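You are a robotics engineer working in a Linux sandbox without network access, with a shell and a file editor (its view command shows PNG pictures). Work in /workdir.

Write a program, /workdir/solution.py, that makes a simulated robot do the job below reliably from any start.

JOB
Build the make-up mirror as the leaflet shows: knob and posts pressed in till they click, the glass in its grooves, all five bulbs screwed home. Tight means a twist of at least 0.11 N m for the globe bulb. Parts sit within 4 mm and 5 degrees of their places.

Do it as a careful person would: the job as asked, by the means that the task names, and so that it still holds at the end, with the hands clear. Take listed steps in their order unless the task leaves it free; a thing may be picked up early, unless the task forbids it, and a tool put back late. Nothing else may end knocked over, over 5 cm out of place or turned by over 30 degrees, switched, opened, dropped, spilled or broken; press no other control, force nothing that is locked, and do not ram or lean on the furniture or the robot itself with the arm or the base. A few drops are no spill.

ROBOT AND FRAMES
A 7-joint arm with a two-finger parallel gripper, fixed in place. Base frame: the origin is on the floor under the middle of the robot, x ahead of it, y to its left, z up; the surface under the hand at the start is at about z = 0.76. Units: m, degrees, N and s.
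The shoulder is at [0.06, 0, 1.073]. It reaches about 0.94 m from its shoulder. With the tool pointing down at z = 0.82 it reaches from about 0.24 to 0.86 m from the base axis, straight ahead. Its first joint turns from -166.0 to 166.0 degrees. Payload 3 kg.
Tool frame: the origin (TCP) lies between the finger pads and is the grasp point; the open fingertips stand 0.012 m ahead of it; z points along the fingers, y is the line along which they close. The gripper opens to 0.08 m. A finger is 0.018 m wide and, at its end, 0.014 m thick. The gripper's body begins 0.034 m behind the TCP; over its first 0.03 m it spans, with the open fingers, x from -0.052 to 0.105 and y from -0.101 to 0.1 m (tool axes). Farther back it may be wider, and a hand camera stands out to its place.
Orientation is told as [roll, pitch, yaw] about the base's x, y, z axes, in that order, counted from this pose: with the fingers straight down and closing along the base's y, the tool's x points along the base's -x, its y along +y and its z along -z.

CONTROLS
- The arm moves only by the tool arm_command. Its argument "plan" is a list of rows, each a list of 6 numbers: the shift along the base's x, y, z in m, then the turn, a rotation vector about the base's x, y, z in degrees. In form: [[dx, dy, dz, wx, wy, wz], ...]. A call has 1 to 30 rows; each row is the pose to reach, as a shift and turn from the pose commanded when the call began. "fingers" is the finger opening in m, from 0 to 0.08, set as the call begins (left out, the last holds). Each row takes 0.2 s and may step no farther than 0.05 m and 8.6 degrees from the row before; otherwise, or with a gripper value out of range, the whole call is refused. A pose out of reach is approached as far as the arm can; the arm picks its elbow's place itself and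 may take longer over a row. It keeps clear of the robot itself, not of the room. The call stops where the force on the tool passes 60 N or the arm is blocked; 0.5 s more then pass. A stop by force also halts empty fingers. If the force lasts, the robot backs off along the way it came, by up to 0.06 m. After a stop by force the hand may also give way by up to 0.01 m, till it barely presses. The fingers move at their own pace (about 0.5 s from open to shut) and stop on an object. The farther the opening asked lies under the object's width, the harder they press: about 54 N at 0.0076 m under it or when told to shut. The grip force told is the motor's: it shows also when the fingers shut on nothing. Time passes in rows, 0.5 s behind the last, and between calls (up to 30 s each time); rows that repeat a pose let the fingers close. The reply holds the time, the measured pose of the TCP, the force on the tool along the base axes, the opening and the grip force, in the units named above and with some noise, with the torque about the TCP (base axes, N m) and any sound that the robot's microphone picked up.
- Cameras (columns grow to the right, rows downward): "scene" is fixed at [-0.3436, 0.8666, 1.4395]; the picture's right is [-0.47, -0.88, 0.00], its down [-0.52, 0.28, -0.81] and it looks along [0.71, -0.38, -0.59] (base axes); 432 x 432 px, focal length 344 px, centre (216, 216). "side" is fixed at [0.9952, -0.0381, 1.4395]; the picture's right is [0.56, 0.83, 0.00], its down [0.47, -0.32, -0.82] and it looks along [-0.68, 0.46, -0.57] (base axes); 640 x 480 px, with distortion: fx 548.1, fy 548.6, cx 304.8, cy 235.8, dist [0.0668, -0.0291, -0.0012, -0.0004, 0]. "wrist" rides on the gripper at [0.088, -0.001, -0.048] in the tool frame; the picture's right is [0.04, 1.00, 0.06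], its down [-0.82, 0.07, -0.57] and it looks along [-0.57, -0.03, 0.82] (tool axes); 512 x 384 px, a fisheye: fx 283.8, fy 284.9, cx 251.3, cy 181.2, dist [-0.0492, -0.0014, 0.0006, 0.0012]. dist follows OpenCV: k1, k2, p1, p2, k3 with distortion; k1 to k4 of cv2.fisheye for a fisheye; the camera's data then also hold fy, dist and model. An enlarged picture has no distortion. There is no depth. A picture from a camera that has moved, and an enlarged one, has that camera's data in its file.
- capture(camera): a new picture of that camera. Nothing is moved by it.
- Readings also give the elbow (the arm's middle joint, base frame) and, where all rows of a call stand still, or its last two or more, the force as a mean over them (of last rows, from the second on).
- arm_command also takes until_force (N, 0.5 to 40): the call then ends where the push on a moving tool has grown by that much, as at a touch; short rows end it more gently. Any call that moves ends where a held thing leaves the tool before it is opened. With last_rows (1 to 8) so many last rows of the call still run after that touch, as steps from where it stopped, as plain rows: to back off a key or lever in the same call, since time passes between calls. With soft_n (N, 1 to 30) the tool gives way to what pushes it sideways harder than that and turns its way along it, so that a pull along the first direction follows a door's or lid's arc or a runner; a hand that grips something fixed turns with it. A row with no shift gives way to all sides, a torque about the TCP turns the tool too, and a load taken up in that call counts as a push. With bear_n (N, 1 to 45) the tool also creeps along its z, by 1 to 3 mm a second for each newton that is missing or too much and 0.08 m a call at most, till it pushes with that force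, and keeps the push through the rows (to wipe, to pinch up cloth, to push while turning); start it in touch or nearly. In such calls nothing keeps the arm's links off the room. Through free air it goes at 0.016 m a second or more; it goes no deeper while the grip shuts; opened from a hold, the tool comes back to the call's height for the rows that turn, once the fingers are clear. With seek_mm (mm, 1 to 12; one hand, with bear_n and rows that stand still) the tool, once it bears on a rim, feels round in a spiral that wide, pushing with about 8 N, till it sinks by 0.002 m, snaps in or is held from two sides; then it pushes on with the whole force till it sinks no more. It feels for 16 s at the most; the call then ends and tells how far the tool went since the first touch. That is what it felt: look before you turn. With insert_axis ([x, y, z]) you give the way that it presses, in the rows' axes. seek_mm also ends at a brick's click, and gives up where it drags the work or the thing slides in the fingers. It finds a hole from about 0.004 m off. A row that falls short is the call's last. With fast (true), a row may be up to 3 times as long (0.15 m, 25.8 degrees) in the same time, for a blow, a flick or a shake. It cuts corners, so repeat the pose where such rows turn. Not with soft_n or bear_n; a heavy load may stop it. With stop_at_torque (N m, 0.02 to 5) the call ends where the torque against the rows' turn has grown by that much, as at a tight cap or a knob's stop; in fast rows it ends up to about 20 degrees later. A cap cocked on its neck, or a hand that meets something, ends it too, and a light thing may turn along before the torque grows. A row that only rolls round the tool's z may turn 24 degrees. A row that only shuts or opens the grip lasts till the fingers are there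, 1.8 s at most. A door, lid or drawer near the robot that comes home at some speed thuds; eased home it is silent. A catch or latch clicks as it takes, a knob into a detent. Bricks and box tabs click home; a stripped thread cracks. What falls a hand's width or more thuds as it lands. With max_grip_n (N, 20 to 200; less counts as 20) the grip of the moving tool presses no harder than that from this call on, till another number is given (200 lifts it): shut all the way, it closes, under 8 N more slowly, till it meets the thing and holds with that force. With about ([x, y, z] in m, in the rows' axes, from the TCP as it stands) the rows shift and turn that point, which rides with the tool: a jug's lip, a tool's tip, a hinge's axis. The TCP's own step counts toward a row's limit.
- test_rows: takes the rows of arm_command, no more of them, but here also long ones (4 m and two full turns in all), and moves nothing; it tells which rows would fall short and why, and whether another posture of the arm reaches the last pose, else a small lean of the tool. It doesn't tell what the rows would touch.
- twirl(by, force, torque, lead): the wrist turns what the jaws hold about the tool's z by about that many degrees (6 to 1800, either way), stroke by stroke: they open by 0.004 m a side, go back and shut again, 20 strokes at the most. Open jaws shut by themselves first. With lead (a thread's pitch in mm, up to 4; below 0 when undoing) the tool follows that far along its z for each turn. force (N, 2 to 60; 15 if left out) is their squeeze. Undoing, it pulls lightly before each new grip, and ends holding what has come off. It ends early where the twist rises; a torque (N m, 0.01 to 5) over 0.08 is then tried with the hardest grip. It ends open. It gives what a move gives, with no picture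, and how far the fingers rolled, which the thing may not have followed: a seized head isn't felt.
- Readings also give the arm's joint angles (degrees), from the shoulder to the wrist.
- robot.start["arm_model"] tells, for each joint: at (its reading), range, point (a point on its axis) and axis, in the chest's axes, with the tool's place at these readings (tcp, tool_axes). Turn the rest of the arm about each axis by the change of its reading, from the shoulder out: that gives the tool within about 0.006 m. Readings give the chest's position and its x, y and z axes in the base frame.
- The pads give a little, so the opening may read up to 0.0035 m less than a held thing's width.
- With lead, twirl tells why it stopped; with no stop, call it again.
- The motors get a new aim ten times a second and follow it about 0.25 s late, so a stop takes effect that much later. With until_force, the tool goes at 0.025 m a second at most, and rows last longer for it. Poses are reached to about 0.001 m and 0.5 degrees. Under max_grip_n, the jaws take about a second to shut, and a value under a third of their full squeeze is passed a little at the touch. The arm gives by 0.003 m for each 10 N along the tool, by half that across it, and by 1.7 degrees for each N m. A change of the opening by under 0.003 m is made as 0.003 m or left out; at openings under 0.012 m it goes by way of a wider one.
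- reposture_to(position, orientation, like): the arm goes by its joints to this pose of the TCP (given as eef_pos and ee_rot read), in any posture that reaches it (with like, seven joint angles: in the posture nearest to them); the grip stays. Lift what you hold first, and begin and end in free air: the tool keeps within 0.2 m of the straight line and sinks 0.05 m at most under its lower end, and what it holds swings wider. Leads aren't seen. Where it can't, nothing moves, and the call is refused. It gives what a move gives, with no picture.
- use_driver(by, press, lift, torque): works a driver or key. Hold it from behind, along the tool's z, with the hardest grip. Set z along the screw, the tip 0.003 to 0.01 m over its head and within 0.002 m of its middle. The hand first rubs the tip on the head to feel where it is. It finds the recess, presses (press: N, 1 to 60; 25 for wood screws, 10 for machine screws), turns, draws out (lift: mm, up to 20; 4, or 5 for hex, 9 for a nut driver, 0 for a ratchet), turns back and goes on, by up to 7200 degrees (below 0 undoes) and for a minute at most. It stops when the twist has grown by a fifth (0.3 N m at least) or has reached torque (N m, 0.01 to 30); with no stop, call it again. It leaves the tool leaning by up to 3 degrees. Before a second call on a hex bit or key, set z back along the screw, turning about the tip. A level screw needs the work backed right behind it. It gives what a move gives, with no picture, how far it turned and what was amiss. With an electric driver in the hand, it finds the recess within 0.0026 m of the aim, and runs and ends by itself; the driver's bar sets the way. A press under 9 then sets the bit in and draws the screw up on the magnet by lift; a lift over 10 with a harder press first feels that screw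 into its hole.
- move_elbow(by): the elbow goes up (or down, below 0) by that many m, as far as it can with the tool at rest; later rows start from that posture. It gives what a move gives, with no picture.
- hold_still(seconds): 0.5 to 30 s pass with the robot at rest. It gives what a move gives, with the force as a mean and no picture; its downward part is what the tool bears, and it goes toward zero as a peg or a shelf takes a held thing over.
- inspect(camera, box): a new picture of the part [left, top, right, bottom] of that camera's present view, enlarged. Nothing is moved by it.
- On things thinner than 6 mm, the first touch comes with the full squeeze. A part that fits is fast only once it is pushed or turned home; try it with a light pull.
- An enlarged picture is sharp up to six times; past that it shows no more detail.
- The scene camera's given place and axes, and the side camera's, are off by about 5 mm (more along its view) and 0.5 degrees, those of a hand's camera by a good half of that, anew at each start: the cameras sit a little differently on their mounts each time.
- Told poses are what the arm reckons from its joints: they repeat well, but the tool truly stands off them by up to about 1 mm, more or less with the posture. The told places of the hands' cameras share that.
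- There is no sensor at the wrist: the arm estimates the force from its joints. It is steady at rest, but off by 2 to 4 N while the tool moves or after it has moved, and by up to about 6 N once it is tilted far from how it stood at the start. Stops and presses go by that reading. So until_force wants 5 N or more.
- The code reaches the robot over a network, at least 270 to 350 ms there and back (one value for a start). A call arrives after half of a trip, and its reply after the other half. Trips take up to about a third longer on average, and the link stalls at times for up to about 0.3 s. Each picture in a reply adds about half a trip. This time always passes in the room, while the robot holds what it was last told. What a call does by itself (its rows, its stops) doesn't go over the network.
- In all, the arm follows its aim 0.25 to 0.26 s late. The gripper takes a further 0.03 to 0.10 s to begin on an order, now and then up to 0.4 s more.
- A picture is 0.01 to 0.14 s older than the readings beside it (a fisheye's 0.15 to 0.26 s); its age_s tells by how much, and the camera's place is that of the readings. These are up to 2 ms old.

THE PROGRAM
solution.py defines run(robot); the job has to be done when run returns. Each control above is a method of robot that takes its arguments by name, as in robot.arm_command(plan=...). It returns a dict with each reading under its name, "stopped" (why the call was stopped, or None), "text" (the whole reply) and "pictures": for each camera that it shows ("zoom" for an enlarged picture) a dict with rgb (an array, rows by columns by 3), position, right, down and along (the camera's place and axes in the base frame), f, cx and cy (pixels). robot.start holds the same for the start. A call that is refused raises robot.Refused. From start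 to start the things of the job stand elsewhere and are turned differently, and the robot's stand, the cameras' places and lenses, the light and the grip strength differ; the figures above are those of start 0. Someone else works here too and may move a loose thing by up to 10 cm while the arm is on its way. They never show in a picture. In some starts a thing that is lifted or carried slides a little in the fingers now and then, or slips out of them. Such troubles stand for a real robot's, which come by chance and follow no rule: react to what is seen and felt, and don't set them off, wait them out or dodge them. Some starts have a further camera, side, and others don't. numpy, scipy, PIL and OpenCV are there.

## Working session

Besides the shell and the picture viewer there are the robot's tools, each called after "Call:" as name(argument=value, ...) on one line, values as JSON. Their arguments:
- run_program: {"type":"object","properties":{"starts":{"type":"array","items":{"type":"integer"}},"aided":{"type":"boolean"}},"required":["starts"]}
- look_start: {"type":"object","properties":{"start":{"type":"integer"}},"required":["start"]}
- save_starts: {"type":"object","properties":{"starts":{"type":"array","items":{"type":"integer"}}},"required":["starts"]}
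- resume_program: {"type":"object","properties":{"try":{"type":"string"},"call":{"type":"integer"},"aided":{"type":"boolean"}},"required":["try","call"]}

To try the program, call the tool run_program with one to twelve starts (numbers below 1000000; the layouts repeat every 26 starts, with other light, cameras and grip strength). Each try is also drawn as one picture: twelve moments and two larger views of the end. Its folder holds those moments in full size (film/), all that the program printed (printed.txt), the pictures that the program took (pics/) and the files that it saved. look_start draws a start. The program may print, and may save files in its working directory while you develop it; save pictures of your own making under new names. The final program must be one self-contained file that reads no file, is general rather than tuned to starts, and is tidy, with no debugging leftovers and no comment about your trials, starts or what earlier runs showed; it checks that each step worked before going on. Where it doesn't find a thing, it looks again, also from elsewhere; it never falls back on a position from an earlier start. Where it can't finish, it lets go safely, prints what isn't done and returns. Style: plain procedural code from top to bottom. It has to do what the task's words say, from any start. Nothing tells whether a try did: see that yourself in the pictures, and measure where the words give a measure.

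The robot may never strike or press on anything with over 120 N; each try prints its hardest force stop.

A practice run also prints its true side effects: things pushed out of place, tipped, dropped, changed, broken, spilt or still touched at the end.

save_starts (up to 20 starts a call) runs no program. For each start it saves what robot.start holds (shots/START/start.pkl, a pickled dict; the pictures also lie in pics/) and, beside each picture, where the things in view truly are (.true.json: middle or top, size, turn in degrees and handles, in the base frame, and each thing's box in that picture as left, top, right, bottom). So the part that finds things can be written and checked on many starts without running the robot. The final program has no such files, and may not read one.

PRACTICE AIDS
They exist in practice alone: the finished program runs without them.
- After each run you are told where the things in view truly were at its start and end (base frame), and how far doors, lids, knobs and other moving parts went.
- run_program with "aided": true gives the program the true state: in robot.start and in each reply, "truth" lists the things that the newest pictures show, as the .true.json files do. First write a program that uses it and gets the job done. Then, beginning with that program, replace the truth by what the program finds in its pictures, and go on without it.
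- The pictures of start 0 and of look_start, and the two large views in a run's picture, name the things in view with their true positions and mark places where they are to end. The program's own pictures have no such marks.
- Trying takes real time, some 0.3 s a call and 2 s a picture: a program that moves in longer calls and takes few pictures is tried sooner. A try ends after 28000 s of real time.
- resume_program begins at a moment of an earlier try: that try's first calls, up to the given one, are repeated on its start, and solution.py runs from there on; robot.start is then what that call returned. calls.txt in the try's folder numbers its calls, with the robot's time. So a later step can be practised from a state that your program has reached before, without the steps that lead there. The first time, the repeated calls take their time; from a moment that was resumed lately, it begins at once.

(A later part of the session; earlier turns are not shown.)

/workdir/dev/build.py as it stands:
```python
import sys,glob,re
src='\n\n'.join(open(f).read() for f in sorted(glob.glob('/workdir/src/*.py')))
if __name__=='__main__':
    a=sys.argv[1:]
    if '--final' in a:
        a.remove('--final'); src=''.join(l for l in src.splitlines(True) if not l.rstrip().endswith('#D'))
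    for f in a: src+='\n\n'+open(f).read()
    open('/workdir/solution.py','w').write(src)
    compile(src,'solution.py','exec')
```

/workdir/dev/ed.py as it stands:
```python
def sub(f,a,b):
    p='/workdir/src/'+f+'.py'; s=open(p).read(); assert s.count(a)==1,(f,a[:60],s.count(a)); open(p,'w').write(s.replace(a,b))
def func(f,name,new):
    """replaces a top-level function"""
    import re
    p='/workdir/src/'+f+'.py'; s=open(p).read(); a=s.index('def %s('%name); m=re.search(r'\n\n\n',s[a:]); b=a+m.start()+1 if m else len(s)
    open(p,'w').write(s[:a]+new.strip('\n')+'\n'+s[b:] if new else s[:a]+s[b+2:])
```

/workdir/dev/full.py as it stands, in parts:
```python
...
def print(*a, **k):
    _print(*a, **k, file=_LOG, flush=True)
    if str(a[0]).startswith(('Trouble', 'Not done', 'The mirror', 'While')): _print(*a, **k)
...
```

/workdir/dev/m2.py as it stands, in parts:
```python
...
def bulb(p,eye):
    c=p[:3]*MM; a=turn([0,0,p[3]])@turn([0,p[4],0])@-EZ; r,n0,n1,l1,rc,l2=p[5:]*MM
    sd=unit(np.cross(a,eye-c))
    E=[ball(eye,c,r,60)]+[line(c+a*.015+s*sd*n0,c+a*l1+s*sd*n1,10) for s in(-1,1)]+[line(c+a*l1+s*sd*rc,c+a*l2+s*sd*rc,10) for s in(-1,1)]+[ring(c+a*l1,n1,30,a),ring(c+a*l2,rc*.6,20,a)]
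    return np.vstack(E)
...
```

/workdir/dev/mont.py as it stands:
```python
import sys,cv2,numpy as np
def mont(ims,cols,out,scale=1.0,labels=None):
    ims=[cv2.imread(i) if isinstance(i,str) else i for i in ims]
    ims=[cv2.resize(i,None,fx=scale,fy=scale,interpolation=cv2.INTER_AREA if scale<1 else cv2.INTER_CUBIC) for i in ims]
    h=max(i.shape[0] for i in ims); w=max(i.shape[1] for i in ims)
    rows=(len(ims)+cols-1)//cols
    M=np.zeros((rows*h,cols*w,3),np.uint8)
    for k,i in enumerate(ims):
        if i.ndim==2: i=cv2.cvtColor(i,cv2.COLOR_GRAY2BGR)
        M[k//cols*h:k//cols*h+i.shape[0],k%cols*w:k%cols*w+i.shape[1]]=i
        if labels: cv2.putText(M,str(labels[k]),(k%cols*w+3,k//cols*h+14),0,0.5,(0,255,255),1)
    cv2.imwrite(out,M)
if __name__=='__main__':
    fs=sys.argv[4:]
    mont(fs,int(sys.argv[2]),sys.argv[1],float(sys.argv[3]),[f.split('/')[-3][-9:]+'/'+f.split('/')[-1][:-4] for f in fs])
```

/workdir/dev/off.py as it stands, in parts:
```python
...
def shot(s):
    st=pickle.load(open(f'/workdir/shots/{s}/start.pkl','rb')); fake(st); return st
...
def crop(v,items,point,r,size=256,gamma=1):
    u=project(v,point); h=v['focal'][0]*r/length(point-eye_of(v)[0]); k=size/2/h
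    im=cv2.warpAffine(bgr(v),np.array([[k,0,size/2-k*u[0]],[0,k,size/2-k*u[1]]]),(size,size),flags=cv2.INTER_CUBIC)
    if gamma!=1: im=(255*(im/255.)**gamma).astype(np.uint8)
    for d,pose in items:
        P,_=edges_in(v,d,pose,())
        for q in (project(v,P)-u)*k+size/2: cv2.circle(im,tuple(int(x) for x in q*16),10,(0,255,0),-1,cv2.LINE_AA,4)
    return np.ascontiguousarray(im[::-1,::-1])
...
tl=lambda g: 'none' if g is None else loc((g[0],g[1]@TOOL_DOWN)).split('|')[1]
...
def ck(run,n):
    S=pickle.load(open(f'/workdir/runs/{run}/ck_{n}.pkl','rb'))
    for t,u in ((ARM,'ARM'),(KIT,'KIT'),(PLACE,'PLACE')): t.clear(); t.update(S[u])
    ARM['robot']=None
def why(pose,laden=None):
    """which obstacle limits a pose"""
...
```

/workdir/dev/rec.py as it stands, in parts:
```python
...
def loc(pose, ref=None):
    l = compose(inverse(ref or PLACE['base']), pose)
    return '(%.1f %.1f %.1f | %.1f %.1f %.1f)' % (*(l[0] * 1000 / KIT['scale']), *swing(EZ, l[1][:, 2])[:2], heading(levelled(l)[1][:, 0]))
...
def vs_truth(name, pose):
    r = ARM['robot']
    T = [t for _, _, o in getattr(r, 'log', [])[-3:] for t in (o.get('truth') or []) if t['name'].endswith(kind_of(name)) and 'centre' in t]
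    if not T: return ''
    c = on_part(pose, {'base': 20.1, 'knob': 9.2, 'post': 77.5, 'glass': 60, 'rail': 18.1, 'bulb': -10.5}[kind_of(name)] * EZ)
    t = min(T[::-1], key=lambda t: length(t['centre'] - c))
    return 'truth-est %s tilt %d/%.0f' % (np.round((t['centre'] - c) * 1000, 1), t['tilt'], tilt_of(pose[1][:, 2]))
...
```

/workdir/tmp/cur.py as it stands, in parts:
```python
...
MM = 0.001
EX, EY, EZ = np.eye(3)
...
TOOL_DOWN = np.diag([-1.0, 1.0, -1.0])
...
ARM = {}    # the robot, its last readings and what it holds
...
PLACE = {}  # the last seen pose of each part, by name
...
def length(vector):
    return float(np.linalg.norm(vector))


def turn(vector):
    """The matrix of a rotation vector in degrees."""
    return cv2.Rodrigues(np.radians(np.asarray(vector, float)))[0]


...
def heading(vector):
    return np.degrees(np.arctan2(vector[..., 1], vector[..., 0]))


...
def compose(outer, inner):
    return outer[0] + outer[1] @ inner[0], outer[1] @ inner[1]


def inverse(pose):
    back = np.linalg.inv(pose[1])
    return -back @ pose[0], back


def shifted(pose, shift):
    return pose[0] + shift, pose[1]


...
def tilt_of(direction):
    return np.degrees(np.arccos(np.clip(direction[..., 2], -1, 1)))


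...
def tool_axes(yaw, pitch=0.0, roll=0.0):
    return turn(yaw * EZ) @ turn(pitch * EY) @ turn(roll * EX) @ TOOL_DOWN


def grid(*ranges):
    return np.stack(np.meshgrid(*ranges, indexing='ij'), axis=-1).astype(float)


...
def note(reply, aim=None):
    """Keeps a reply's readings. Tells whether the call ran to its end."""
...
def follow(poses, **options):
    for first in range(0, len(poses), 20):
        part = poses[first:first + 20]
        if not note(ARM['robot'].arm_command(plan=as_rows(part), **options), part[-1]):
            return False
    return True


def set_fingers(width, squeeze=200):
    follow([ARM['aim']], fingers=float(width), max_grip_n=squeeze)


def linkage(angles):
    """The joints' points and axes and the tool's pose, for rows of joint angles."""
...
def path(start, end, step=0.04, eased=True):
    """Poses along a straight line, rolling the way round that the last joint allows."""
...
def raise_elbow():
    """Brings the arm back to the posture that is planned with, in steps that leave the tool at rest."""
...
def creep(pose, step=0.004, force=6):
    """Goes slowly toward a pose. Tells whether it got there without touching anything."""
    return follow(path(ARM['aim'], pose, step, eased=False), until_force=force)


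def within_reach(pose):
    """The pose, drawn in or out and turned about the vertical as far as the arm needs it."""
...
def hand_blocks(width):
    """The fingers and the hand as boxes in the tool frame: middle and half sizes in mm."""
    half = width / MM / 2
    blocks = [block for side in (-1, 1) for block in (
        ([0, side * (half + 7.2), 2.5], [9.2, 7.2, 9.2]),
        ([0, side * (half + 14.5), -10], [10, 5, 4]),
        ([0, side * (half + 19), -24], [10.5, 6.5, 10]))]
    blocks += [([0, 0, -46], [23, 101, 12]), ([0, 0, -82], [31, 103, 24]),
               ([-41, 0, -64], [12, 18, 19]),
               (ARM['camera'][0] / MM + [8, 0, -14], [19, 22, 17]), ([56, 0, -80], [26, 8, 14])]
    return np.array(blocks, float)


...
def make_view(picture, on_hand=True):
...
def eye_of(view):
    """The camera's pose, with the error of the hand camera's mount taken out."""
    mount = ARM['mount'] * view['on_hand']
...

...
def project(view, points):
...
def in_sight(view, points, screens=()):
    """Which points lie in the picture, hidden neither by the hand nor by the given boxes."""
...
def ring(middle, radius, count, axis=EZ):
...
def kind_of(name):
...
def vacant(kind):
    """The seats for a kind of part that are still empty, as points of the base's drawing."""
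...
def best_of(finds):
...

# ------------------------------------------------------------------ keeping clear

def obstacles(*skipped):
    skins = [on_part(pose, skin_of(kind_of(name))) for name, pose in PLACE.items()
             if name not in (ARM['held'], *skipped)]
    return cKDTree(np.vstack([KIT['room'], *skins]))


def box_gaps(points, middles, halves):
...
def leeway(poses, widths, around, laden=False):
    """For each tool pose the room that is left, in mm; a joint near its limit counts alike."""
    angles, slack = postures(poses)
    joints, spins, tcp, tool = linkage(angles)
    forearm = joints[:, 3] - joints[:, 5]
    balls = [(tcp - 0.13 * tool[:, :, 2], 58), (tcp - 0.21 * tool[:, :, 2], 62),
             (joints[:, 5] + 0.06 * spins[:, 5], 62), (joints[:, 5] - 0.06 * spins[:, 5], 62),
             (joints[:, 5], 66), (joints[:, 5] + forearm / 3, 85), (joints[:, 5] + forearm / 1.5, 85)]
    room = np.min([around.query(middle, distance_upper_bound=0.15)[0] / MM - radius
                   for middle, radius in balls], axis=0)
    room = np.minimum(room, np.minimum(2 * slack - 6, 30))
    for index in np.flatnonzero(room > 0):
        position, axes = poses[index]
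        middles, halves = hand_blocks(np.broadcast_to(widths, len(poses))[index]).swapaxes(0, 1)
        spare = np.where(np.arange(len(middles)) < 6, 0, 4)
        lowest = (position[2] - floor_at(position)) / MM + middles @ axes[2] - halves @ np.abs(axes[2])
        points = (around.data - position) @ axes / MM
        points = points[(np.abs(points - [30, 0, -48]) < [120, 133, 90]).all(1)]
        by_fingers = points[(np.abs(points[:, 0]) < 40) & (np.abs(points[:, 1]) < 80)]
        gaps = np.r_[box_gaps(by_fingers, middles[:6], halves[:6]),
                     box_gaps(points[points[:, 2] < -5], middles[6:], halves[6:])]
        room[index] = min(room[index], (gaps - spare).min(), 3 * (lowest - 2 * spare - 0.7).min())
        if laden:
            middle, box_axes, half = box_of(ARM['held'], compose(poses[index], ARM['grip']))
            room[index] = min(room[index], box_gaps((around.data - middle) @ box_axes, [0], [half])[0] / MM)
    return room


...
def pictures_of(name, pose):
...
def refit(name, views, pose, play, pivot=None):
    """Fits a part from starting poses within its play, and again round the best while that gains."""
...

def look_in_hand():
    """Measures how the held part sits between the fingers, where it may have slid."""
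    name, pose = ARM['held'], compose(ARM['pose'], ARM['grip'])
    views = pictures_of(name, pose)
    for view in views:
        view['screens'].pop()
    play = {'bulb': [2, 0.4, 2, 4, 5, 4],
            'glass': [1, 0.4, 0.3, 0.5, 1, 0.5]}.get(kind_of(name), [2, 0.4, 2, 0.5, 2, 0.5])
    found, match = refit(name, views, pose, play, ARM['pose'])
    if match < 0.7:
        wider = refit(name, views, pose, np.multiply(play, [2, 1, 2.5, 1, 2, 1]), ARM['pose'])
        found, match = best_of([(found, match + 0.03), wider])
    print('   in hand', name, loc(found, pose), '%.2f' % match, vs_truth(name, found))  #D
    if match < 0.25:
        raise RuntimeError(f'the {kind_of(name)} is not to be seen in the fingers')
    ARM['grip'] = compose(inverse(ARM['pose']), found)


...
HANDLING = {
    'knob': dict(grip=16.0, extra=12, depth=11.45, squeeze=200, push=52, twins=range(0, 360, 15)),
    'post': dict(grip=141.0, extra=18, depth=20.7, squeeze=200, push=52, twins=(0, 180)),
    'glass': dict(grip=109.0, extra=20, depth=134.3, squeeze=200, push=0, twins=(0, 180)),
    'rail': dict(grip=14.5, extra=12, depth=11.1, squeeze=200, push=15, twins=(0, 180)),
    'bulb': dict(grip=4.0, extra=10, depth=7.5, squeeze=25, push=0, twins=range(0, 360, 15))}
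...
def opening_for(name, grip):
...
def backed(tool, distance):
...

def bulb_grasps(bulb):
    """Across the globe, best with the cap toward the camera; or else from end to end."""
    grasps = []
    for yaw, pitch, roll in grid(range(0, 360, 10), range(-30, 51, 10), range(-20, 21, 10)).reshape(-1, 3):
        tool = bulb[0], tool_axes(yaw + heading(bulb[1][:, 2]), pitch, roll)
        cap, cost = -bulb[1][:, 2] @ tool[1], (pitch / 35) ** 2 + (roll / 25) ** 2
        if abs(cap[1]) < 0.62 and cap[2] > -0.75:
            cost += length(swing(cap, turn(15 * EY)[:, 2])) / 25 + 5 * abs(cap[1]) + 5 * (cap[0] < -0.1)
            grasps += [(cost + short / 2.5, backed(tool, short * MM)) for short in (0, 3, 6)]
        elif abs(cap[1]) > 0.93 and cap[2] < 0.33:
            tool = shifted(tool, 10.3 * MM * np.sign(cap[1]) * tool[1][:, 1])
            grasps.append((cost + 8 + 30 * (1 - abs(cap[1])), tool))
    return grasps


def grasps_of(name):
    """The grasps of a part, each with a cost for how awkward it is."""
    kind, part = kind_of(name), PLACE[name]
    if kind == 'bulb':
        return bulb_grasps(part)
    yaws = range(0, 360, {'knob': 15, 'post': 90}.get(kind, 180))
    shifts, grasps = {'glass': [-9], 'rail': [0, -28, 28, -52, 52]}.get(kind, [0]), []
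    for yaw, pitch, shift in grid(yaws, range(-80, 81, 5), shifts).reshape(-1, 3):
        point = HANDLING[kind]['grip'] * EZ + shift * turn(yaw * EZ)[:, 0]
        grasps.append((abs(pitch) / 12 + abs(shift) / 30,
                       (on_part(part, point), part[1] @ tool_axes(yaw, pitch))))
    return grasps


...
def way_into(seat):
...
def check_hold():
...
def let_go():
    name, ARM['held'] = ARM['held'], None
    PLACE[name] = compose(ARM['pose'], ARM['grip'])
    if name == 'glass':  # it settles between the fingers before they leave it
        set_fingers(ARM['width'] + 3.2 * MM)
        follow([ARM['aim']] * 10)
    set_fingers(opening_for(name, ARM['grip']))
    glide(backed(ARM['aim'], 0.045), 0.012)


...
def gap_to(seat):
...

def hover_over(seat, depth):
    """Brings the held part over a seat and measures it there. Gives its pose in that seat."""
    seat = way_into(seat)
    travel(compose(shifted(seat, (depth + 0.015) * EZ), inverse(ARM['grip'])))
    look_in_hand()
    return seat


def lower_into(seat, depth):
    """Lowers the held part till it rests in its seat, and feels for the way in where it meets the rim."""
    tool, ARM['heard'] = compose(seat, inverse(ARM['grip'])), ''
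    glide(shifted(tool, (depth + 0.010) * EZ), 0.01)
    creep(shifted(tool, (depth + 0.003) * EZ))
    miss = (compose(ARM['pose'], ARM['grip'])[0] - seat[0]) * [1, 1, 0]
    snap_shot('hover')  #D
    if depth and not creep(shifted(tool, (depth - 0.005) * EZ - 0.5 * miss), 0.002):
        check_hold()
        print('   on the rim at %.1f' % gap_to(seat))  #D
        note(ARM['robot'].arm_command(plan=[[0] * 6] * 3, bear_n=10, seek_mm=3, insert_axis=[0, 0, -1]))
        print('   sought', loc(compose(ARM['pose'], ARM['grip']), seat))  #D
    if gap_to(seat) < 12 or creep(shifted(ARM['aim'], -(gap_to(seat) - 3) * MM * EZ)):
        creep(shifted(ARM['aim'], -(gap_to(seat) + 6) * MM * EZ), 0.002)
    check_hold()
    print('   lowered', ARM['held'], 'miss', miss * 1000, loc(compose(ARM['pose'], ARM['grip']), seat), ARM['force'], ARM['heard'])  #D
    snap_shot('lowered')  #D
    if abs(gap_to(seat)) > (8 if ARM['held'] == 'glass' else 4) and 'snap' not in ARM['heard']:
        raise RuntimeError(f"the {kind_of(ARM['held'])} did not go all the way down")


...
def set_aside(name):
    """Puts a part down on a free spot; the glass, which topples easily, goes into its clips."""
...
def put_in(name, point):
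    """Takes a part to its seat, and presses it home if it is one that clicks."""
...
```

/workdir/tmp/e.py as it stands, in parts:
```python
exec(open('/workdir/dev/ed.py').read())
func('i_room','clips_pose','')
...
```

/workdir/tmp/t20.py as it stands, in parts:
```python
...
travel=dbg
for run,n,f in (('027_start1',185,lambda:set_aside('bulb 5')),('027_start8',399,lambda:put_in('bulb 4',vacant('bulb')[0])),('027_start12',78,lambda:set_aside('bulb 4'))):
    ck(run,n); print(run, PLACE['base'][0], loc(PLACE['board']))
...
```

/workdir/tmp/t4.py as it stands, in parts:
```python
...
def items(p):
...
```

View /workdir/tmp/m.png

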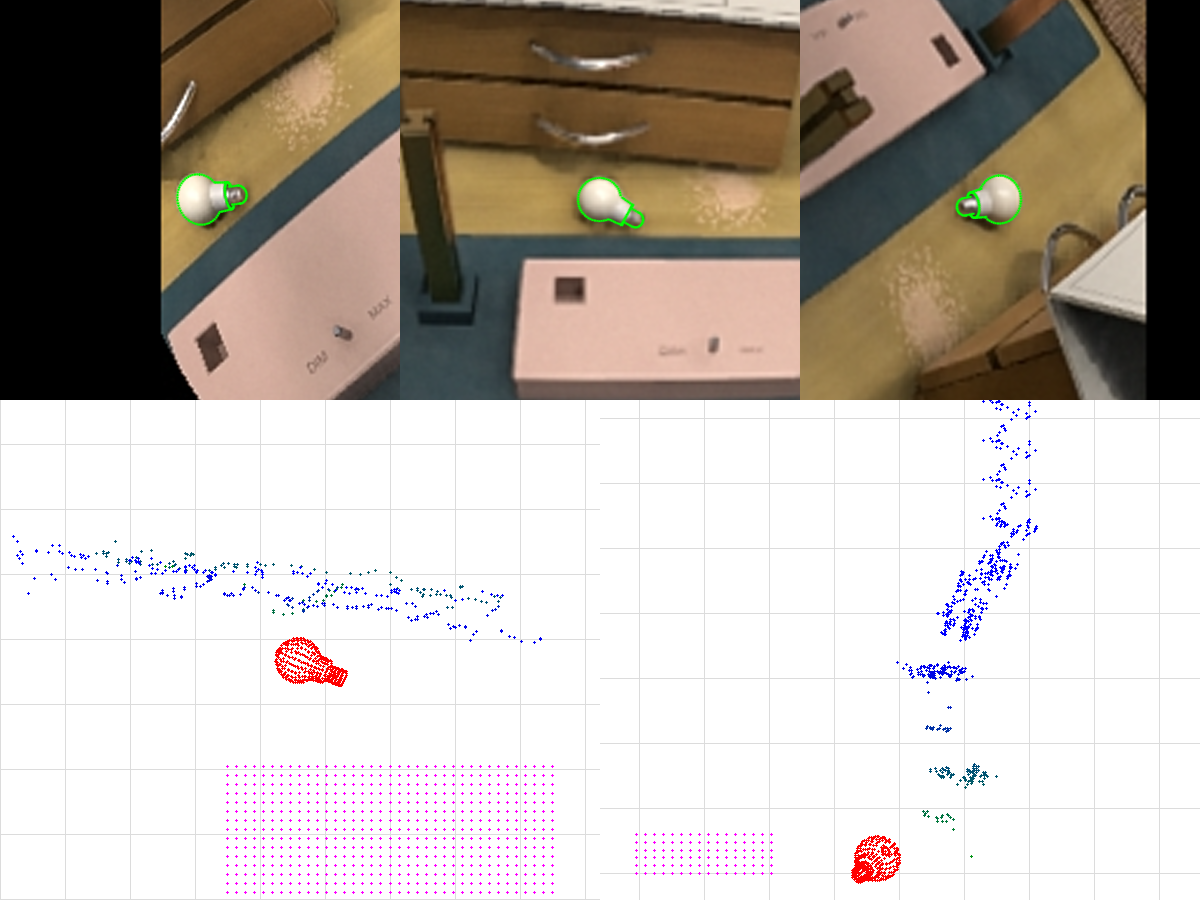

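```bash
cd /workdir && cat > tmp/t24.py <<'EOF'
exec(open('/workdir/dev/off.py').read())
ck('027_start11',64); name='bulb 5'
G=grasps_of(name); tools=[g[1] for g in G]; grips=[compose(inverse(t),PLACE[name]) for t in tools]; W=[opening_for(name,g) for g in grips]
around=obstacles(name)
R=np.array([leeway(ts,W,around) for ts in (tools,[backed(t,.02) for t in tools],[backed(t,.04) for t in tools],[shifted(t,.04*EZ) for t in tools])])
b=PLACE.pop(name)
for k in np.argsort(-R[:3].min(0))[:12]:
    ARM['width']=W[k]; t=tools[k]
    print('%.1f'%G[k][0],tl(t),R[:,k],why(t),why(shifted(t,.04*EZ)),(-b[1][:,2]@t[1]))
EOF
python tmp/t24.py
```

```text
9.7  9.3 -3.8 67.7) [ 1.23 -1.04 -1.04 -3.12] ('board', 1.2, 'slack 45') ('room', -3.1, 'slack 50') [ 0.06 -0.95  0.32]
11.1  20.9 7.8 -44.1) [-2.13 -2.18 -2.23 -2.09] ('room', -2.1, 'slack 2') ('room', -2.1, 'slack 2') [-0.95  0.32  0.06]
12.3  20.9 7.8 -44.1) [-2.13 -2.18 -2.24 -2.1 ] ('room', -2.1, 'slack 2') ('room', -2.1, 'slack 2') [-0.95  0.32  0.06]
13.5  20.9 7.8 -44.1) [-2.14 -2.19 -2.25 -2.1 ] ('room', -2.1, 'slack 2') ('room', -2.1, 'slack 2') [-0.95  0.32  0.06]
10.1  9.8 -2.1 77.7) [ 5.05 -2.7  -2.7  -7.49] ('room', 5.1, 'slack 45') ('room', -7.5, 'slack 50') [ 0.22 -0.93  0.29]
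13.3  27.5 5.3 -35.9) [-1.11 -0.22 -3.03 -0.96] ('room', -1.1, 'slack 2') ('room', -1.0, 'slack 3') [-0.99  0.16  0.04]
10.9  27.5 5.3 -35.9) [-1.36 -0.5  -3.03 -1.23] ('room', -1.4, 'slack 2') ('room', -1.2, 'slack 2') [-0.99  0.16  0.04]
12.1  27.5 5.3 -35.9) [-1.24 -0.36 -3.03 -1.09] ('room', -1.2, 'slack 2') ('room', -1.1, 'slack 2') [-0.99  0.16  0.04]
7.6  5.8 21.5 139.5) [ -2.82  -3.38  -1.86 -10.98] ('base', -8.2, 'slack 45') ('room', -11.0, 'slack 50') [ 0.95 -0.32 -0.06]
6.4  5.8 21.5 139.5) [-2.4  -3.65 -2.47 -0.25] ('base', -9.5, 'slack 44') ('room', -0.3, 'slack 49') [ 0.95 -0.32 -0.06]
5.2  5.8 21.5 139.5) [-1.82 -3.75 -2.92 -1.63] ('base', -11.7, 'slack 44') ('room', -1.6, 'slack 49') [ 0.95 -0.32 -0.06]
9.3  0.8 -14.1 -41.4) [-1.58 -4.41 -0.81 -3.11] ('board', -8.5, 'slack 10') ('room', -3.1, 'slack 9') [-0.82  0.24  0.52]
```

```bash
cd /workdir && cat > tmp/t25.py <<'EOF'
exec(open('/workdir/dev/off.py').read())
ims=[]
for s in range(19):
    try: stt=shot(s)
    except Exception: continue
    for c,p in stt['pictures'].items():
        if c=='wrist': continue
        v=make_view(p,False); T=ARM['pose']; mid=T[0]-0.14*T[1][:,2]
        if not all(in_sight(v,mid+d*EZ) for d in(-.1,.1)): continue
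        u=project(v,mid); h=v['focal'][0]*.2/length(mid-eye_of(v)[0]); k=200/h
        im=crop(v,[],mid,.2,400)[::-1,::-1].copy()
        J,S,tcp,tool=linkage(ARM['joints'][None]); J,S=J[0],S[0]
        for z,r in ((110,44),(135,44),(160,44),(200,44),(240,44)):
            for q in (project(v,ring(T[0]-z*MM*T[1][:,2],r*MM,24)[:,:3])-u)*k+200: cv2.circle(im,tuple(int(x) for x in q),1,(0,0,255),-1)
        for y,r in ((-50,48),(130,48)):
            for q in (project(v,ring(J[5]+y*MM*S[5],r*MM,24,S[5])[:,:3])-u)*k+200: cv2.circle(im,tuple(int(x) for x in q),1,(0,160,0),-1)
        ims.append((h,im))
ims=[i for h,i in sorted(ims,key=lambda x:-x[0])[:8]]
cv2.imwrite('/workdir/tmp/m.png',np.vstack([np.hstack(ims[:4]),np.hstack(ims[4:8])]))
EOF
python tmp/t25.py
```

```text
(no output)
```

View /workdir/tmp/m.png

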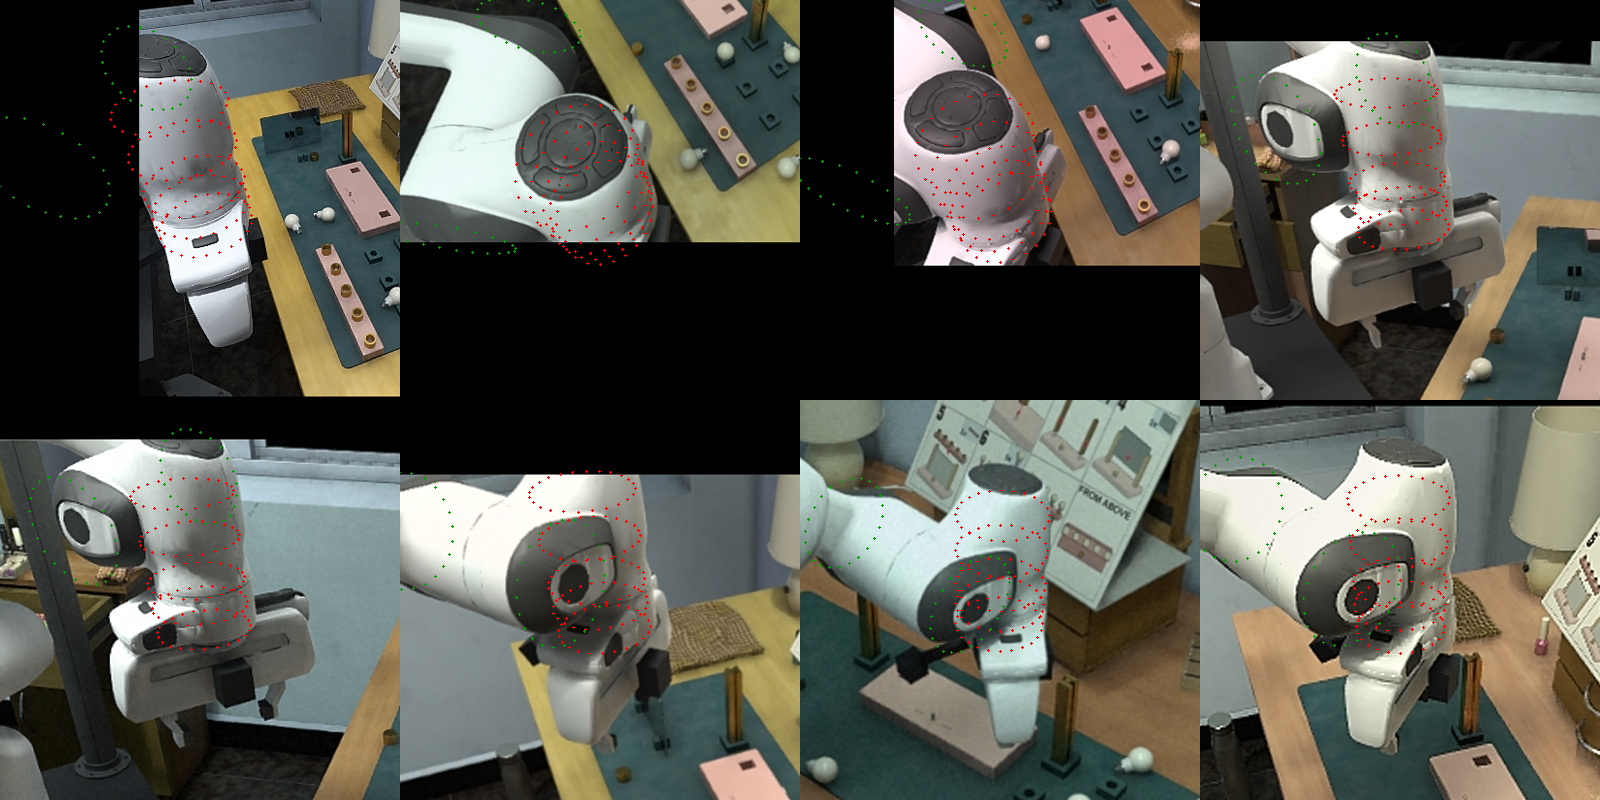

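```bash
cd /workdir && cat dev/slide.py; python dev/slide.py 3 027_start{1,4,5,6,7,8,9,10,11,12,14,18} 2>&1 | grep -v "twirl\|snap" | cut -c1-260 | head -70; grep -l slipped runs/*/dev.txt runs/*/printed.txt
```

```text
# true position of the held thing in the tool frame over a run: python dev/slide.py RUN [min_change_mm]
import pickle,sys,numpy as np
from scipy.spatial.transform import Rotation as R
np.set_printoptions(precision=1,suppress=True,linewidth=200)
for run in sys.argv[2:]:
    st,log=pickle.load(open('/workdir/runs/'+run+'/log.pkl','rb')); last=None; held=False
    for i,(n,k,o) in enumerate(log):
        if 'eef_pos' in o:
            p=np.array(o['eef_pos']); A=R.from_euler('xyz',o['ee_rot'],degrees=True).as_matrix()@np.diag([-1,1,-1]); t=o['time_s']; w=o['width']
            if 'fingers' in k: held=k['fingers']==0; last=None
            if o['stopped'] and 'asked' not in o['stopped']: print(run,i+1,'STOP',o['stopped'][:150],o.get('heard',''))
            elif o.get('heard') and 'snap' not in str(o['heard']): print(run,i+1,'HEARD',o['heard'])
        if held and 'eef_pos' in o:
            T=[u for u in o.get('truth') or [] if u['name'].split()[-1] in ('bulb','post','glass','rail','knob')]
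            if not T: continue
            u=min(T,key=lambda u:np.linalg.norm(u['centre']-p)); v=(u['centre']-p)@A*1e3
            if np.linalg.norm(v)>95: continue
            if last is None: last=(v,t,i+1,u['name'])
            elif np.linalg.norm(v-last[0])>float(sys.argv[1]) and u['name']==last[3]:
                print(run,u['name'].split()[-1],'calls %d-%d t %.0f-%.0f'%(last[2],i+1,last[1],t),'moved',v-last[0],'w %.1f'%(w*1e3),'down',-A[2],n,len(k.get('plan',[])),k.get('until_force','')); last=(v,t,i+1,u['name'])
            else: last=(v,t,i+1,u['name'])
027_start4 93 STOP stopped in row 3: it sank and bears again, or is held from two sides; the commanded pose is now the measured one 
027_start4 282 STOP stopped in row 3: it sank and bears again, or is held from two sides; the commanded pose is now the measured one 
027_start5 post calls 254-255 t 548-555 moved [ 7.5  1.1 -0.5] w 22.4 down [0.4 0.  0.9] arm_command 30 
027_start5 post calls 255-256 t 555-562 moved [-4.5 -0.8  0.6] w 22.4 down [ 0.1 -0.   1. ] arm_command 30 
027_start5 post calls 256-257 t 562-568 moved [ 3.3  0.7 -0.5] w 22.4 down [0.5 0.  0.9] arm_command 30 
027_start5 post calls 277-278 t 629-636 moved [ 5.9 -0.3 -0.4] w 22.4 down [0.5 0.  0.9] arm_command 30 
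027_start5 post calls 278-279 t 636-643 moved [-3.5  0.7  0.4] w 22.4 down [ 0.1 -0.   1. ] arm_command 30 
027_start5 post calls 281-282 t 656-663 moved [ 3.3  0.4 -1. ] w 22.4 down [0.5 0.  0.9] arm_command 30 
027_start5 post calls 299-300 t 708-715 moved [ 3.7  1.5 -0.3] w 22.4 down [ 0.5 -0.   0.9] arm_command 30 
027_start5 post calls 300-301 t 715-722 moved [-3.4 -0.1  0.5] w 22.3 down [ 0.1 -0.   1. ] arm_command 30 
027_start7 88 STOP stopped in row 3: it sank and bears again, or is held from two sides; the commanded pose is now the measured one 
027_start8 94 STOP stopped in row 3: it sank and bears again, or is held from two sides; the commanded pose is now the measured one 
027_start8 knob calls 113-114 t 243-246 moved [  1.2   1.  -33.9] w 0.0 down [-0. -0.  1.] arm_command 14 
027_start8 knob calls 114-116 t 246-250 moved [ -0.1   0.4 -39. ] w 0.0 down [-0. -0.  1.] arm_command 11 6
027_start8 knob calls 123-124 t 260-262 moved [-0.6  0.  45.1] w 0.0 down [-0. -0.  1.] arm_command 6 
027_start9 456 STOP the grip shut on nothing 
027_start9 457 STOP the jaws are shut, and hold nothing 
027_start9 bulb calls 640-644 t 1580-1586 moved [ 0.8 -0.6 -7. ] w 31.3 down [0.9 0.1 0.3] arm_command 14 
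027_start10 glass calls 87-88 t 206-211 moved [-0.2 -0.3  4.2] w 3.7 down [-0. -0.  1.] arm_command 17 8
027_start10 post calls 200-201 t 438-443 moved [-0.1 -0.3  8.1] w 18.0 down [-0. -0.  1.] arm_command 17 8
027_start10 535 STOP the grip shut on nothing 
027_start10 536 STOP the jaws are shut, and hold nothing 
027_start10 537 STOP the jaws are shut, and hold nothing 
027_start11 108 STOP stopped in row 3: it sank and bears again, or is held from two sides; the commanded pose is now the measured one 
027_start11 bulb calls 417-418 t 1054-1059 moved [-0.5  0.6  3. ] w 33.3 down [0. 0. 1.] arm_command 20 
027_start14 post calls 132-133 t 285-289 moved [ 0.2 -0.4  4.7] w 19.1 down [ 0. -0.  1.] arm_command 17 8
027_start14 rail calls 243-244 t 466-470 moved [ 0.4 -1.  17.2] w 39.1 down [-0.  0.  1.] arm_command 17 8
027_start18 95 STOP stopped in row 3: it sank and bears again, or is held from two sides; the commanded pose is now the measured one 
027_start18 135 STOP stopped in row 3: it sank and bears again, or is held from two sides; the commanded pose is now the measured one 
runs/025_start13/printed.txt
```

```bash
cd /workdir && grep -n -A12 "knob held" runs/027_start8/dev.txt | cut -c1-200; grep -h "pressed" runs/027_start*/dev.txt | grep snap | sed 's/.*\] \[//; s/\].*//' | awk '{print $NF}' | sort -n | tr '\n' ' '; grep -h "on the rim" -B2 -A2 runs/027_start{4,7,8,18}/dev.txt | cut -c1-170
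```

```text
9:== knob held: call 83, t 196, real 665
10-   seat: base (-0.1 0.1 0.0 | -0.0 0.0 -0.0) 0.84
11-   in hand knob (0.1 0.7 -0.8 | 0.0 -0.1 -0.0) 0.95 truth-est [ 0.1 -0.6  0.2] tilt 0/0
12-   on the rim at 8.9
13-   sought (1.4 0.4 0.4 | 0.2 -0.3 0.3)
14-   lowered knob miss [-0.1 -0.1  0. ] (1.4 0.5 0.4 | 0.2 -0.3 0.3) [-0.8  2.2  0.7] 
15-   pressed [ 0.7  0.9 -3.2] [ 1.7  5.8 55.7] 
16-   seat: base (-0.6 2.7 -0.1 | -0.0 0.0 -0.3) 0.87
17-   offset knob (1.2 -0.2 1.9 | 0.1 -0.1 0.0) 0.81 truth-est [-0.4  0.3 -1.1] tilt 0/0
18-   pressed [-0.2  0.  -1.4] [-5.6 -1.6 35. ] snap
19-   offset knob (1.1 -0.2 0.3 | -0.0 -0.2 0.0) 0.83 truth-est [-0.3  0.2 -0.5] tilt 0/0
20-== knob fast: call 126, t 264, real 757
21-   grasp post 2 1.3 (-174.6 28.6 141.0 | -0.0 0.0 -176.7)
-4.8 -2.6 -2.3 2.2 2.7 4.2 8.6 10. 12.3 14. 15.2 16.1 17.4 19.3 21.3 22.7 23.8 25.2 25.8 26.1 26.3 27.2 28.7 30.2 30.7 32. 32.4 32.7 34.2 35. 35.8 36.2 37.4 39.5 41.3 41.7    clips (-0.1 0.1 0.1 | 0.0 0.0 -0.1) 0.64
   in hand glass (-0.9 0.8 0.0 | 0.4 -0.4 -0.3) 0.71 truth-est [-0.2  2.   1.2] tilt 0/1
   on the rim at 21.4
   sought (-1.7 1.8 -1.6 | -0.3 -0.6 0.5)
   lowered glass miss [0.02 0.64 0.  ] (-1.8 1.4 -1.6 | -0.4 -0.6 0.5) [-1.4 -1.1 -0.3] 
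--
   seat: base (-0.1 -0.0 -0.4 | -0.0 0.0 -0.0) 0.75
   in hand knob (0.7 -0.2 -0.4 | 0.0 0.1 -0.0) 0.82 truth-est [1.5 0.2 0.2] tilt 0/0
   on the rim at 9.1
   sought (2.4 0.6 0.1 | -0.0 0.4 0.1)
   lowered knob miss [-0.01 -0.25  0.  ] (2.3 0.5 0.1 | -0.0 0.4 0.1) [0.9 1.1 0.9] 
--
   seat: base (-0.1 0.2 -0.0 | -0.0 0.0 -0.2) 0.80
   in hand knob (-0.4 0.1 0.0 | -0.0 0.0 -0.0) 0.95 truth-est [-0.  -0.3 -0.2] tilt 0/0
   on the rim at 10.3
   sought (-0.0 -0.2 1.2 | 0.1 0.0 0.0)
   lowered knob miss [-0.31  0.33  0.  ] (-0.1 0.0 1.1 | 0.1 0.0 0.0) [1.4 0.2 0.6] 
--
   seat: base (-0.1 0.1 0.0 | -0.0 0.0 -0.0) 0.84
   in hand knob (0.1 0.7 -0.8 | 0.0 -0.1 -0.0) 0.95 truth-est [ 0.1 -0.6  0.2] tilt 0/0
   on the rim at 8.9
   sought (1.4 0.4 0.4 | 0.2 -0.3 0.3)
   lowered knob miss [-0.1 -0.1  0. ] (1.4 0.5 0.4 | 0.2 -0.3 0.3) [-0.8  2.2  0.7] 
--
   clips (-0.8 0.1 0.1 | 0.0 0.0 -0.1) 0.64
   in hand glass (-0.2 0.6 0.1 | 0.2 -0.2 0.5) 0.87 truth-est [ 0.4  0.5 -0.2] tilt 0/0
   on the rim at 24.0
   sought (-0.6 0.8 0.3 | -0.2 0.3 0.3)
   lowered glass miss [ 0.24 -0.68  0.  ] (-0.1 0.6 0.2 | -0.2 0.3 0.4) [-0.2 -1.5 -0.5] 
--
   seat: base (-0.0 0.0 -0.2 | -0.0 -0.0 0.0) 0.84
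   in hand knob (0.5 -0.0 -0.0 | 0.1 0.0 -0.0) 0.94 truth-est [-0.5  0.1  0.9] tilt 0/0
   on the rim at 10.1
   sought (-0.1 0.6 1.0 | -0.3 0.2 0.1)
   lowered knob miss [0.37 0.16 0.  ] (-0.1 0.4 1.0 | -0.3 0.2 0.1) [-0.7 -1.6  1.1] 
```

```bash
cd /workdir && cat > tmp/p1.py <<'EOF'
exec(open('/workdir/dev/ed.py').read())
sub('c_cam',"""               ([-41, 0, -64], [12, 18, 19]),
""","""               ([-41, 0, -64], [12, 18, 19]), ([0, -68, -122], [29, 27, 18]),
""")
sub('f_move',"""    forearm = joints[:, 3] - joints[:, 5]
    balls = [(tcp - 0.13 * tool[:, :, 2], 58), (tcp - 0.21 * tool[:, :, 2], 62),
             (joints[:, 5] + 0.06 * spins[:, 5], 62), (joints[:, 5] - 0.06 * spins[:, 5], 62),
             (joints[:, 5], 66), (joints[:, 5] + forearm / 3, 85), (joints[:, 5] + forearm / 1.5, 85)]
""","""    balls = [(tcp - back * MM * tool[:, :, 2], radius) for back, radius in WRIST]
    balls += [(joints[:, 5] + (aside * spins[:, 5] - back * spins[:, 4]) * MM, radius)
              for back, aside, radius in FOREARM]
""")
sub('f_move',"(np.abs(points - [30, 0, -48]) < [120, 133, 90])","(np.abs(points - [30, 0, -64]) < [120, 133, 106])")
sub('f_move',"""keeping clear

""","""keeping clear

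# The arm as balls, in mm: how far behind the TCP or the wrist, how far aside, and the radius.
WRIST = [(120, 49), (150, 49), (185, 54), (220, 56), (260, 58)]
FOREARM = [(0, -10, 64), (0, 40, 62), (0, 90, 64), (70, 80, 58), (130, 35, 88), (210, 10, 80), (290, 0, 85)]


""")
func('f_move','travel','''
def leeway_along(stops, around):
    poses = [pose for leg in zip(stops, stops[1:]) for pose in path(*leg, 0.015, eased=False)]
    return leeway(stops[:1] + poses, ARM['width'], around, bool(ARM['held'])).min()


def roomiest(routes, around, wanted):
    """The first route that leaves the room wanted, or else the one that leaves the most, and that room."""
    best = None, -np.inf
    for stops in routes:
        best = best_of([best, (stops, leeway_along(stops, around))])
        if best[1] >= wanted:
            break
    return best


def way_up(pose, height, around, wanted):
    """The stops from a pose up to a height: straight up, or first aside where something overhangs."""
    rise = height - pose[0][2]
    if rise < 0.01:
        return [pose]
    detours = [[]] + [[shifted(pose, far * turn(yaw * EZ)[:, 0] + min(up, rise) * EZ)]
                      for far, up in ((0.025, 0.04), (0.05, 0.04), (0.07, 0.01)) for yaw in range(0, 360, 30)]
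    starts = ([pose, *detour] for detour in detours)
    return roomiest(([*stops, within_reach((np.r_[stops[-1][0][:2], height], pose[1]))] for stops in starts),
                    around, min(wanted, 10))[0]


def routes_to(goal, around, wanted):
    start = ARM['aim']
    if length((goal[0] - start[0])[:2]) < 0.12:
        yield [start, goal]
    for height in PLACE['board'][0][2] + np.arange(0.2, 0.45, 0.06):
        yield way_up(start, height, around, wanted) + way_up(goal, height, around, wanted)[::-1]


def travel(goal):
    """Goes to a pose in free air, straight or over the things in between."""
    around = obstacles()
    wanted = min(25, leeway([ARM['aim'], goal], ARM['width'], around, bool(ARM['held'])).min() - 1)
    stops, room = roomiest(routes_to(goal, around, wanted), around, wanted)
    if room < wanted or len(stops) > 4: print('   travel: room %.1f wanted %.1f, %d stops' % (room, wanted, len(stops)))  #D
    if room < min(wanted - 2, 2):
        raise RuntimeError('there is no clear way')
    for stop in stops[1:]:
        if not glide(stop):
            raise RuntimeError('the arm was stopped on its way')
        raise_elbow()
''')
func('h_hand','bulb_grasps','''
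def bulb_grasps(bulb):
    """Across the globe, best with the cap toward the camera; or else from end to end."""
    grasps = []
    for yaw, pitch, roll in grid(range(0, 360, 8), range(-30, 61, 6), range(-24, 25, 8)).reshape(-1, 3):
        tool = bulb[0], tool_axes(yaw + heading(bulb[1][:, 2]), pitch, roll)
        cap, cost = -bulb[1][:, 2] @ tool[1], (pitch / 35) ** 2 + (roll / 25) ** 2
        if abs(cap[1]) < 0.62 and cap[2] > -0.75:
            cost += tilt_of(cap @ turn(15 * EY)) / 25 + 5 * abs(cap[1]) + 5 * (cap[0] < -0.1)
            grasps += [(cost + short / 2.5, backed(tool, short * MM)) for short in (0, 3, 6)]
        elif abs(cap[1]) > 0.88 and abs(cap[0]) < 0.37 and cap[2] < 0.33:
            tool = shifted(tool, tool[1] @ [16 * cap[0], 16 * cap[1] - 5.5 * np.sign(cap[1]), 0] * MM)
            grasps.append((cost + 8 + 30 * (1 - abs(cap[1])), tool))
    return grasps
''')
func('h_hand','look_in_hand','''
def look_in_hand(earlier=()):
    """Measures how the held part sits between the fingers, where it may have slid.
    Earlier pictures of it count as well."""
    name, pose = ARM['held'], compose(ARM['pose'], ARM['grip'])
    views = pictures_of(name, pose)
    views = [dict(view, told=views[0]['told'], screens=views[0]['screens'][:-1]) for view in [*earlier, *views]]
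    play = {'bulb': [2, 0.4, 2, 4, 5, 4],
            'glass': [1, 0.4, 0.3, 0.5, 1, 0.5]}.get(kind_of(name), [2, 0.4, 2, 0.5, 2, 0.5])
    found, match = refit(name, views, pose, play, ARM['pose'])
    if match < 0.7:
        wider = refit(name, views, pose, np.multiply(play, [2, 1, 2.5, 1, 2, 1]), ARM['pose'])
        found, match = best_of([(found, match + 0.03), wider])
    print('   in hand', name, loc(found, pose), '%.2f' % match, vs_truth(name, found))  #D
    if match < 0.25:
        raise RuntimeError(f'the {kind_of(name)} is not to be seen in the fingers')
    ARM['grip'] = compose(inverse(ARM['pose']), found)
''')
func('h_hand','hover_over','''
def hover_over(seat, depth):
    """Brings the held part over a seat and measures it there. Gives its pose in that seat."""
    seat, earlier = way_into(seat), []
    tool = compose(shifted(seat, (depth + 0.02) * EZ), inverse(ARM['grip']))
    if ARM['held'] == 'glass':  # from another place it mirrors other edges, but its own stay
        travel(shifted(tool, 0.03 * EZ))
        earlier = pictures_of('glass', compose(ARM['pose'], ARM['grip']))
    travel(tool)
    check_hold()
    look_in_hand(earlier)
    return seat
''')
func('h_hand','lower_into','''
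def sink_to(seat):
    """Goes straight down till the held part rests. Tells whether it is in its seat then."""
    if gap_to(seat) < 12 or creep(shifted(ARM['aim'], -(gap_to(seat) - 8) * MM * EZ)):
        creep(shifted(ARM['aim'], -(gap_to(seat) + 6) * MM * EZ), 0.002)
    check_hold()
    print('   lowered', ARM['held'], loc(compose(ARM['pose'], ARM['grip']), seat), ARM['force'], ARM['heard'])  #D
    return gap_to(seat) < (12 if ARM['held'] == 'glass' else 4) or 'snap' in ARM['heard']


def lower_into(seat, depth):
    """Lowers the held part into its seat, and feels for the way in where it meets the rim."""
    tool, ARM['heard'] = compose(seat, inverse(ARM['grip'])), ''
    glide(shifted(tool, (depth + 0.015) * EZ), 0.01)
    creep(shifted(tool, (depth + 0.003) * EZ))
    miss = (compose(ARM['pose'], ARM['grip'])[0] - seat[0]) * [1, 1, 0]
    if (not depth or creep(shifted(tool, (depth - 0.005) * EZ - 0.5 * miss), 0.002)) and sink_to(seat):
        return
    if depth:
        print('   on the rim at %.1f' % gap_to(seat))  #D
        note(ARM['robot'].arm_command(plan=[[0] * 6] * 3, bear_n=10, seek_mm=3, insert_axis=[0, 0, -1]))
    if not sink_to(seat):
        raise RuntimeError(f"the {kind_of(ARM['held'])} did not go all the way down")
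''')
sub('h_hand',"""    PLACE[name] = compose(ARM['pose'], ARM['grip'])
    if name == 'glass':""","""    PLACE[name], width = compose(ARM['pose'], ARM['grip']), ARM['width']
    if name == 'glass':""")
sub('h_hand',"""        set_fingers(ARM['width'] + 3.2 * MM)
        follow([ARM['aim']] * 10)
    set_fingers(opening_for(name, ARM['grip']))
""","""        set_fingers(width + 3.2 * MM)
        follow([ARM['aim']] * 10)
    set_fingers(min(width + (HANDLING[kind_of(name)]['extra'] + 1) * MM, 0.08))
""")
EOF
python tmp/p1.py && python tmp/t24.py && cat > tmp/t26.py <<'EOF'
exec(open('/workdir/dev/off.py').read())
def g(p,step=0): print('     ->',loc((p[0],p[1]@TOOL_DOWN))); return True
glide=g; raise_elbow=lambda:None; t0=travel
def travel(goal): t=time.time(); t0(goal); print('%.1f s'%(time.time()-t)); raise StopIteration
for run,n,f in (('027_start1',185,lambda:set_aside('bulb 5')),('027_start8',399,lambda:put_in('bulb 4',vacant('bulb')[0])),('027_start12',78,lambda:set_aside('bulb 4'))):
    ck(run,n); print(run)
    try: f()
    except (StopIteration,RuntimeError) as e: print(e)
EOF
python tmp/t26.py
```

```text
9.7  11.3 -4.2 69.7) [ 0.74  1.24  1.24 -3.03] ('base', 0.7, 'slack 45') ('room', -3.0, 'slack 50') [ 0.1  -0.95  0.31]
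10.2  11.7 -2.6 77.7) [ 0.33  4.13  4.13 -4.19] ('base', 0.3, 'slack 46') ('room', -4.2, 'slack 51') [ 0.23 -0.93  0.28]
11.1  12.0 -0.9 85.7) [ 0.04  6.35  6.35 -1.97] ('base', 0.0, 'slack 46') ('room', -2.0, 'slack 51') [ 0.35 -0.9   0.26]
5.6  4.9 24.7 151.4) [ -0.59  -0.06  -0.63 -21.48] ('base', -1.3, 'slack 44') ('room', -21.5, 'slack 49') [ 0.99 -0.12 -0.1 ]
9.5  1.2 7.9 -98.3) [-0.08 -0.7  -0.6  -0.57] ('board', -9.6, 'slack 43') ('room', -0.6, 'slack 48') [-0.23  0.95  0.19]
12.0  4.3 23.6 -10.3) [ -0.79  -0.26  -0.82 -26.95] ('room', -0.8, 'slack 23') ('room', -26.9, 'slack 22') [-0.98 -0.2  -0.08]
8.0  13.4 -20.7 108.4) [-0.71  0.86 -1.34 -3.04] ('room', -13.6, 'slack 41') ('room', -3.0, 'slack 45') [ 0.66 -0.54  0.52]
13.3  9.2 -11.1 6.6) [ -1.37  -0.2   -0.6  -22.54] ('room', -21.6, 'slack 3') ('room', -22.5, 'slack 4') [-0.75 -0.51  0.42]
15.4  40.1 13.5 -42.2) [-1.45 -1.26 -1.05 -1.34] ('room', -1.4, 'slack 2') ('room', -1.3, 'slack 2') [-0.94  0.29 -0.18]
14.2  40.1 13.5 -42.2) [-1.47 -1.29 -1.08 -1.37] ('room', -1.5, 'slack 2') ('room', -1.4, 'slack 2') [-0.94  0.29 -0.18]
13.0  40.1 13.5 -42.2) [-1.5  -1.32 -1.11 -1.4 ] ('room', -1.5, 'slack 2') ('room', -1.4, 'slack 2') [-0.94  0.29 -0.18]
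9.2  4.7 24.2 -115.6) [ -1.5   -0.14  -0.1  -10.2 ] ('board', -56.6, 'slack 44') ('room', -10.2, 'slack 49') [ 0.07  0.99 -0.09]
027_start1
   setting aside bulb 5 (271.5 175.1 11.7 | 3.5 -72.8 -177.5) to (-119.8 -135.5 17.0 | 3.4 -70.9 -177.5)
     -> (269.5 172.8 199.1 | 24.7 -19.4 -144.8)
     -> (-118.7 -132.6 199.1 | -28.2 10.7 49.7)
     -> (-118.7 -132.6 42.0 | -28.2 10.7 49.7)
0.2 s

027_start8
   travel: room 12.5 wanted 25.0, 4 stops
     -> (85.9 179.6 93.9 | -3.9 39.8 5.9)
     -> (85.9 179.6 204.5 | -3.9 39.8 5.9)
     -> (0.8 22.7 320.9 | 0.0 0.0 143.5)
4.3 s

027_start12
   setting aside bulb 4 (-13.2 133.8 11.7 | -57.3 -43.1 125.3) to (-119.5 -122.8 16.9 | -56.7 -42.7 125.3)
   travel: room 3.5 wanted 3.4, 5 stops
     -> (-20.1 109.4 92.1 | 9.8 1.3 96.6)
     -> (-20.1 109.4 200.7 | 9.8 1.3 96.6)
     -> (-119.1 -122.9 200.7 | 6.0 8.6 141.4)
     -> (-119.1 -122.9 37.0 | 6.0 8.6 141.4)
0.6 s
```

```bash
cd /workdir && cat > tmp/p2.py <<'EOF'
exec(open('/workdir/dev/ed.py').read())
func('h_hand','bulb_grasps','''
def bulb_grasps(bulb, steps, extra):
    """Across the globe, best with the cap toward the camera; or else from end to end."""
    yaw, pitch, roll = grid(*map(range, (0, -30, -20), (360, 61, 21), steps)).reshape(-1, 3).T
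    angles = np.c_[roll, pitch, yaw + heading(bulb[1][:, 2])]
    tools = Rotation.from_euler('xyz', angles, degrees=True).as_matrix() @ TOOL_DOWN
    caps, costs, grasps = -bulb[1][:, 2] @ tools, extra + (pitch / 35) ** 2 + (roll / 25) ** 2, []
    for axes, cap, cost, lean in zip(tools, caps, costs, tilt_of(caps @ turn(15 * EY))):
        if abs(cap[1]) < 0.62 and cap[2] > -0.75:
            cost += lean / 25 + 5 * abs(cap[1]) + 5 * (cap[0] < -0.1)
            grasps += [(cost + short / 2.5, backed((bulb[0], axes), short * MM)) for short in (0, 3, 6)]
        elif abs(cap[1]) > 0.88 and abs(cap[0]) < 0.37 and cap[2] < 0.33:
            middle = axes @ [16 * cap[0], 16 * cap[1] - 5.5 * np.sign(cap[1]), 0] * MM
            grasps.append((cost + 8 + 30 * (1 - abs(cap[1])), (bulb[0] + middle, axes)))
    return grasps
''')
sub('h_hand',"return bulb_grasps(part)","return bulb_grasps(part, (10, 10, 10), 0) + bulb_grasps(part, (7, 2, 8), 9)")
func('f_move','leeway_along','')
func('f_move','roomiest','''
def roomiest(routes, around):
    """The first of some routes that leaves all the room wanted, or else the best, and the share
    of that room that it leaves. Less is wanted near an end that is tight itself."""
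    best = None, -np.inf
    for stops in routes:
        poses = stops[:1] + [pose for leg in zip(stops, stops[1:]) for pose in path(*leg, 0.015, eased=False)]
        room = leeway(poses, ARM['width'], around, bool(ARM['held']))
        ends = [(room[k], np.array([length(pose[0] - poses[k][0]) for pose in poses])) for k in (0, -1)]
        wanted = np.min([np.minimum(there - 1 + 0.1 * apart / MM, 25) for there, apart in ends], axis=0)
        least = np.minimum(wanted - 2, 2)
        best = best_of([best, (stops, ((room - least) / (wanted - least)).min())])
        if best[1] >= 1:
            break
    return best
''')
EOF
python tmp/p2.py; sed -n 55,125p src/f_move.py >/dev/null
```

```text
(no output)
```

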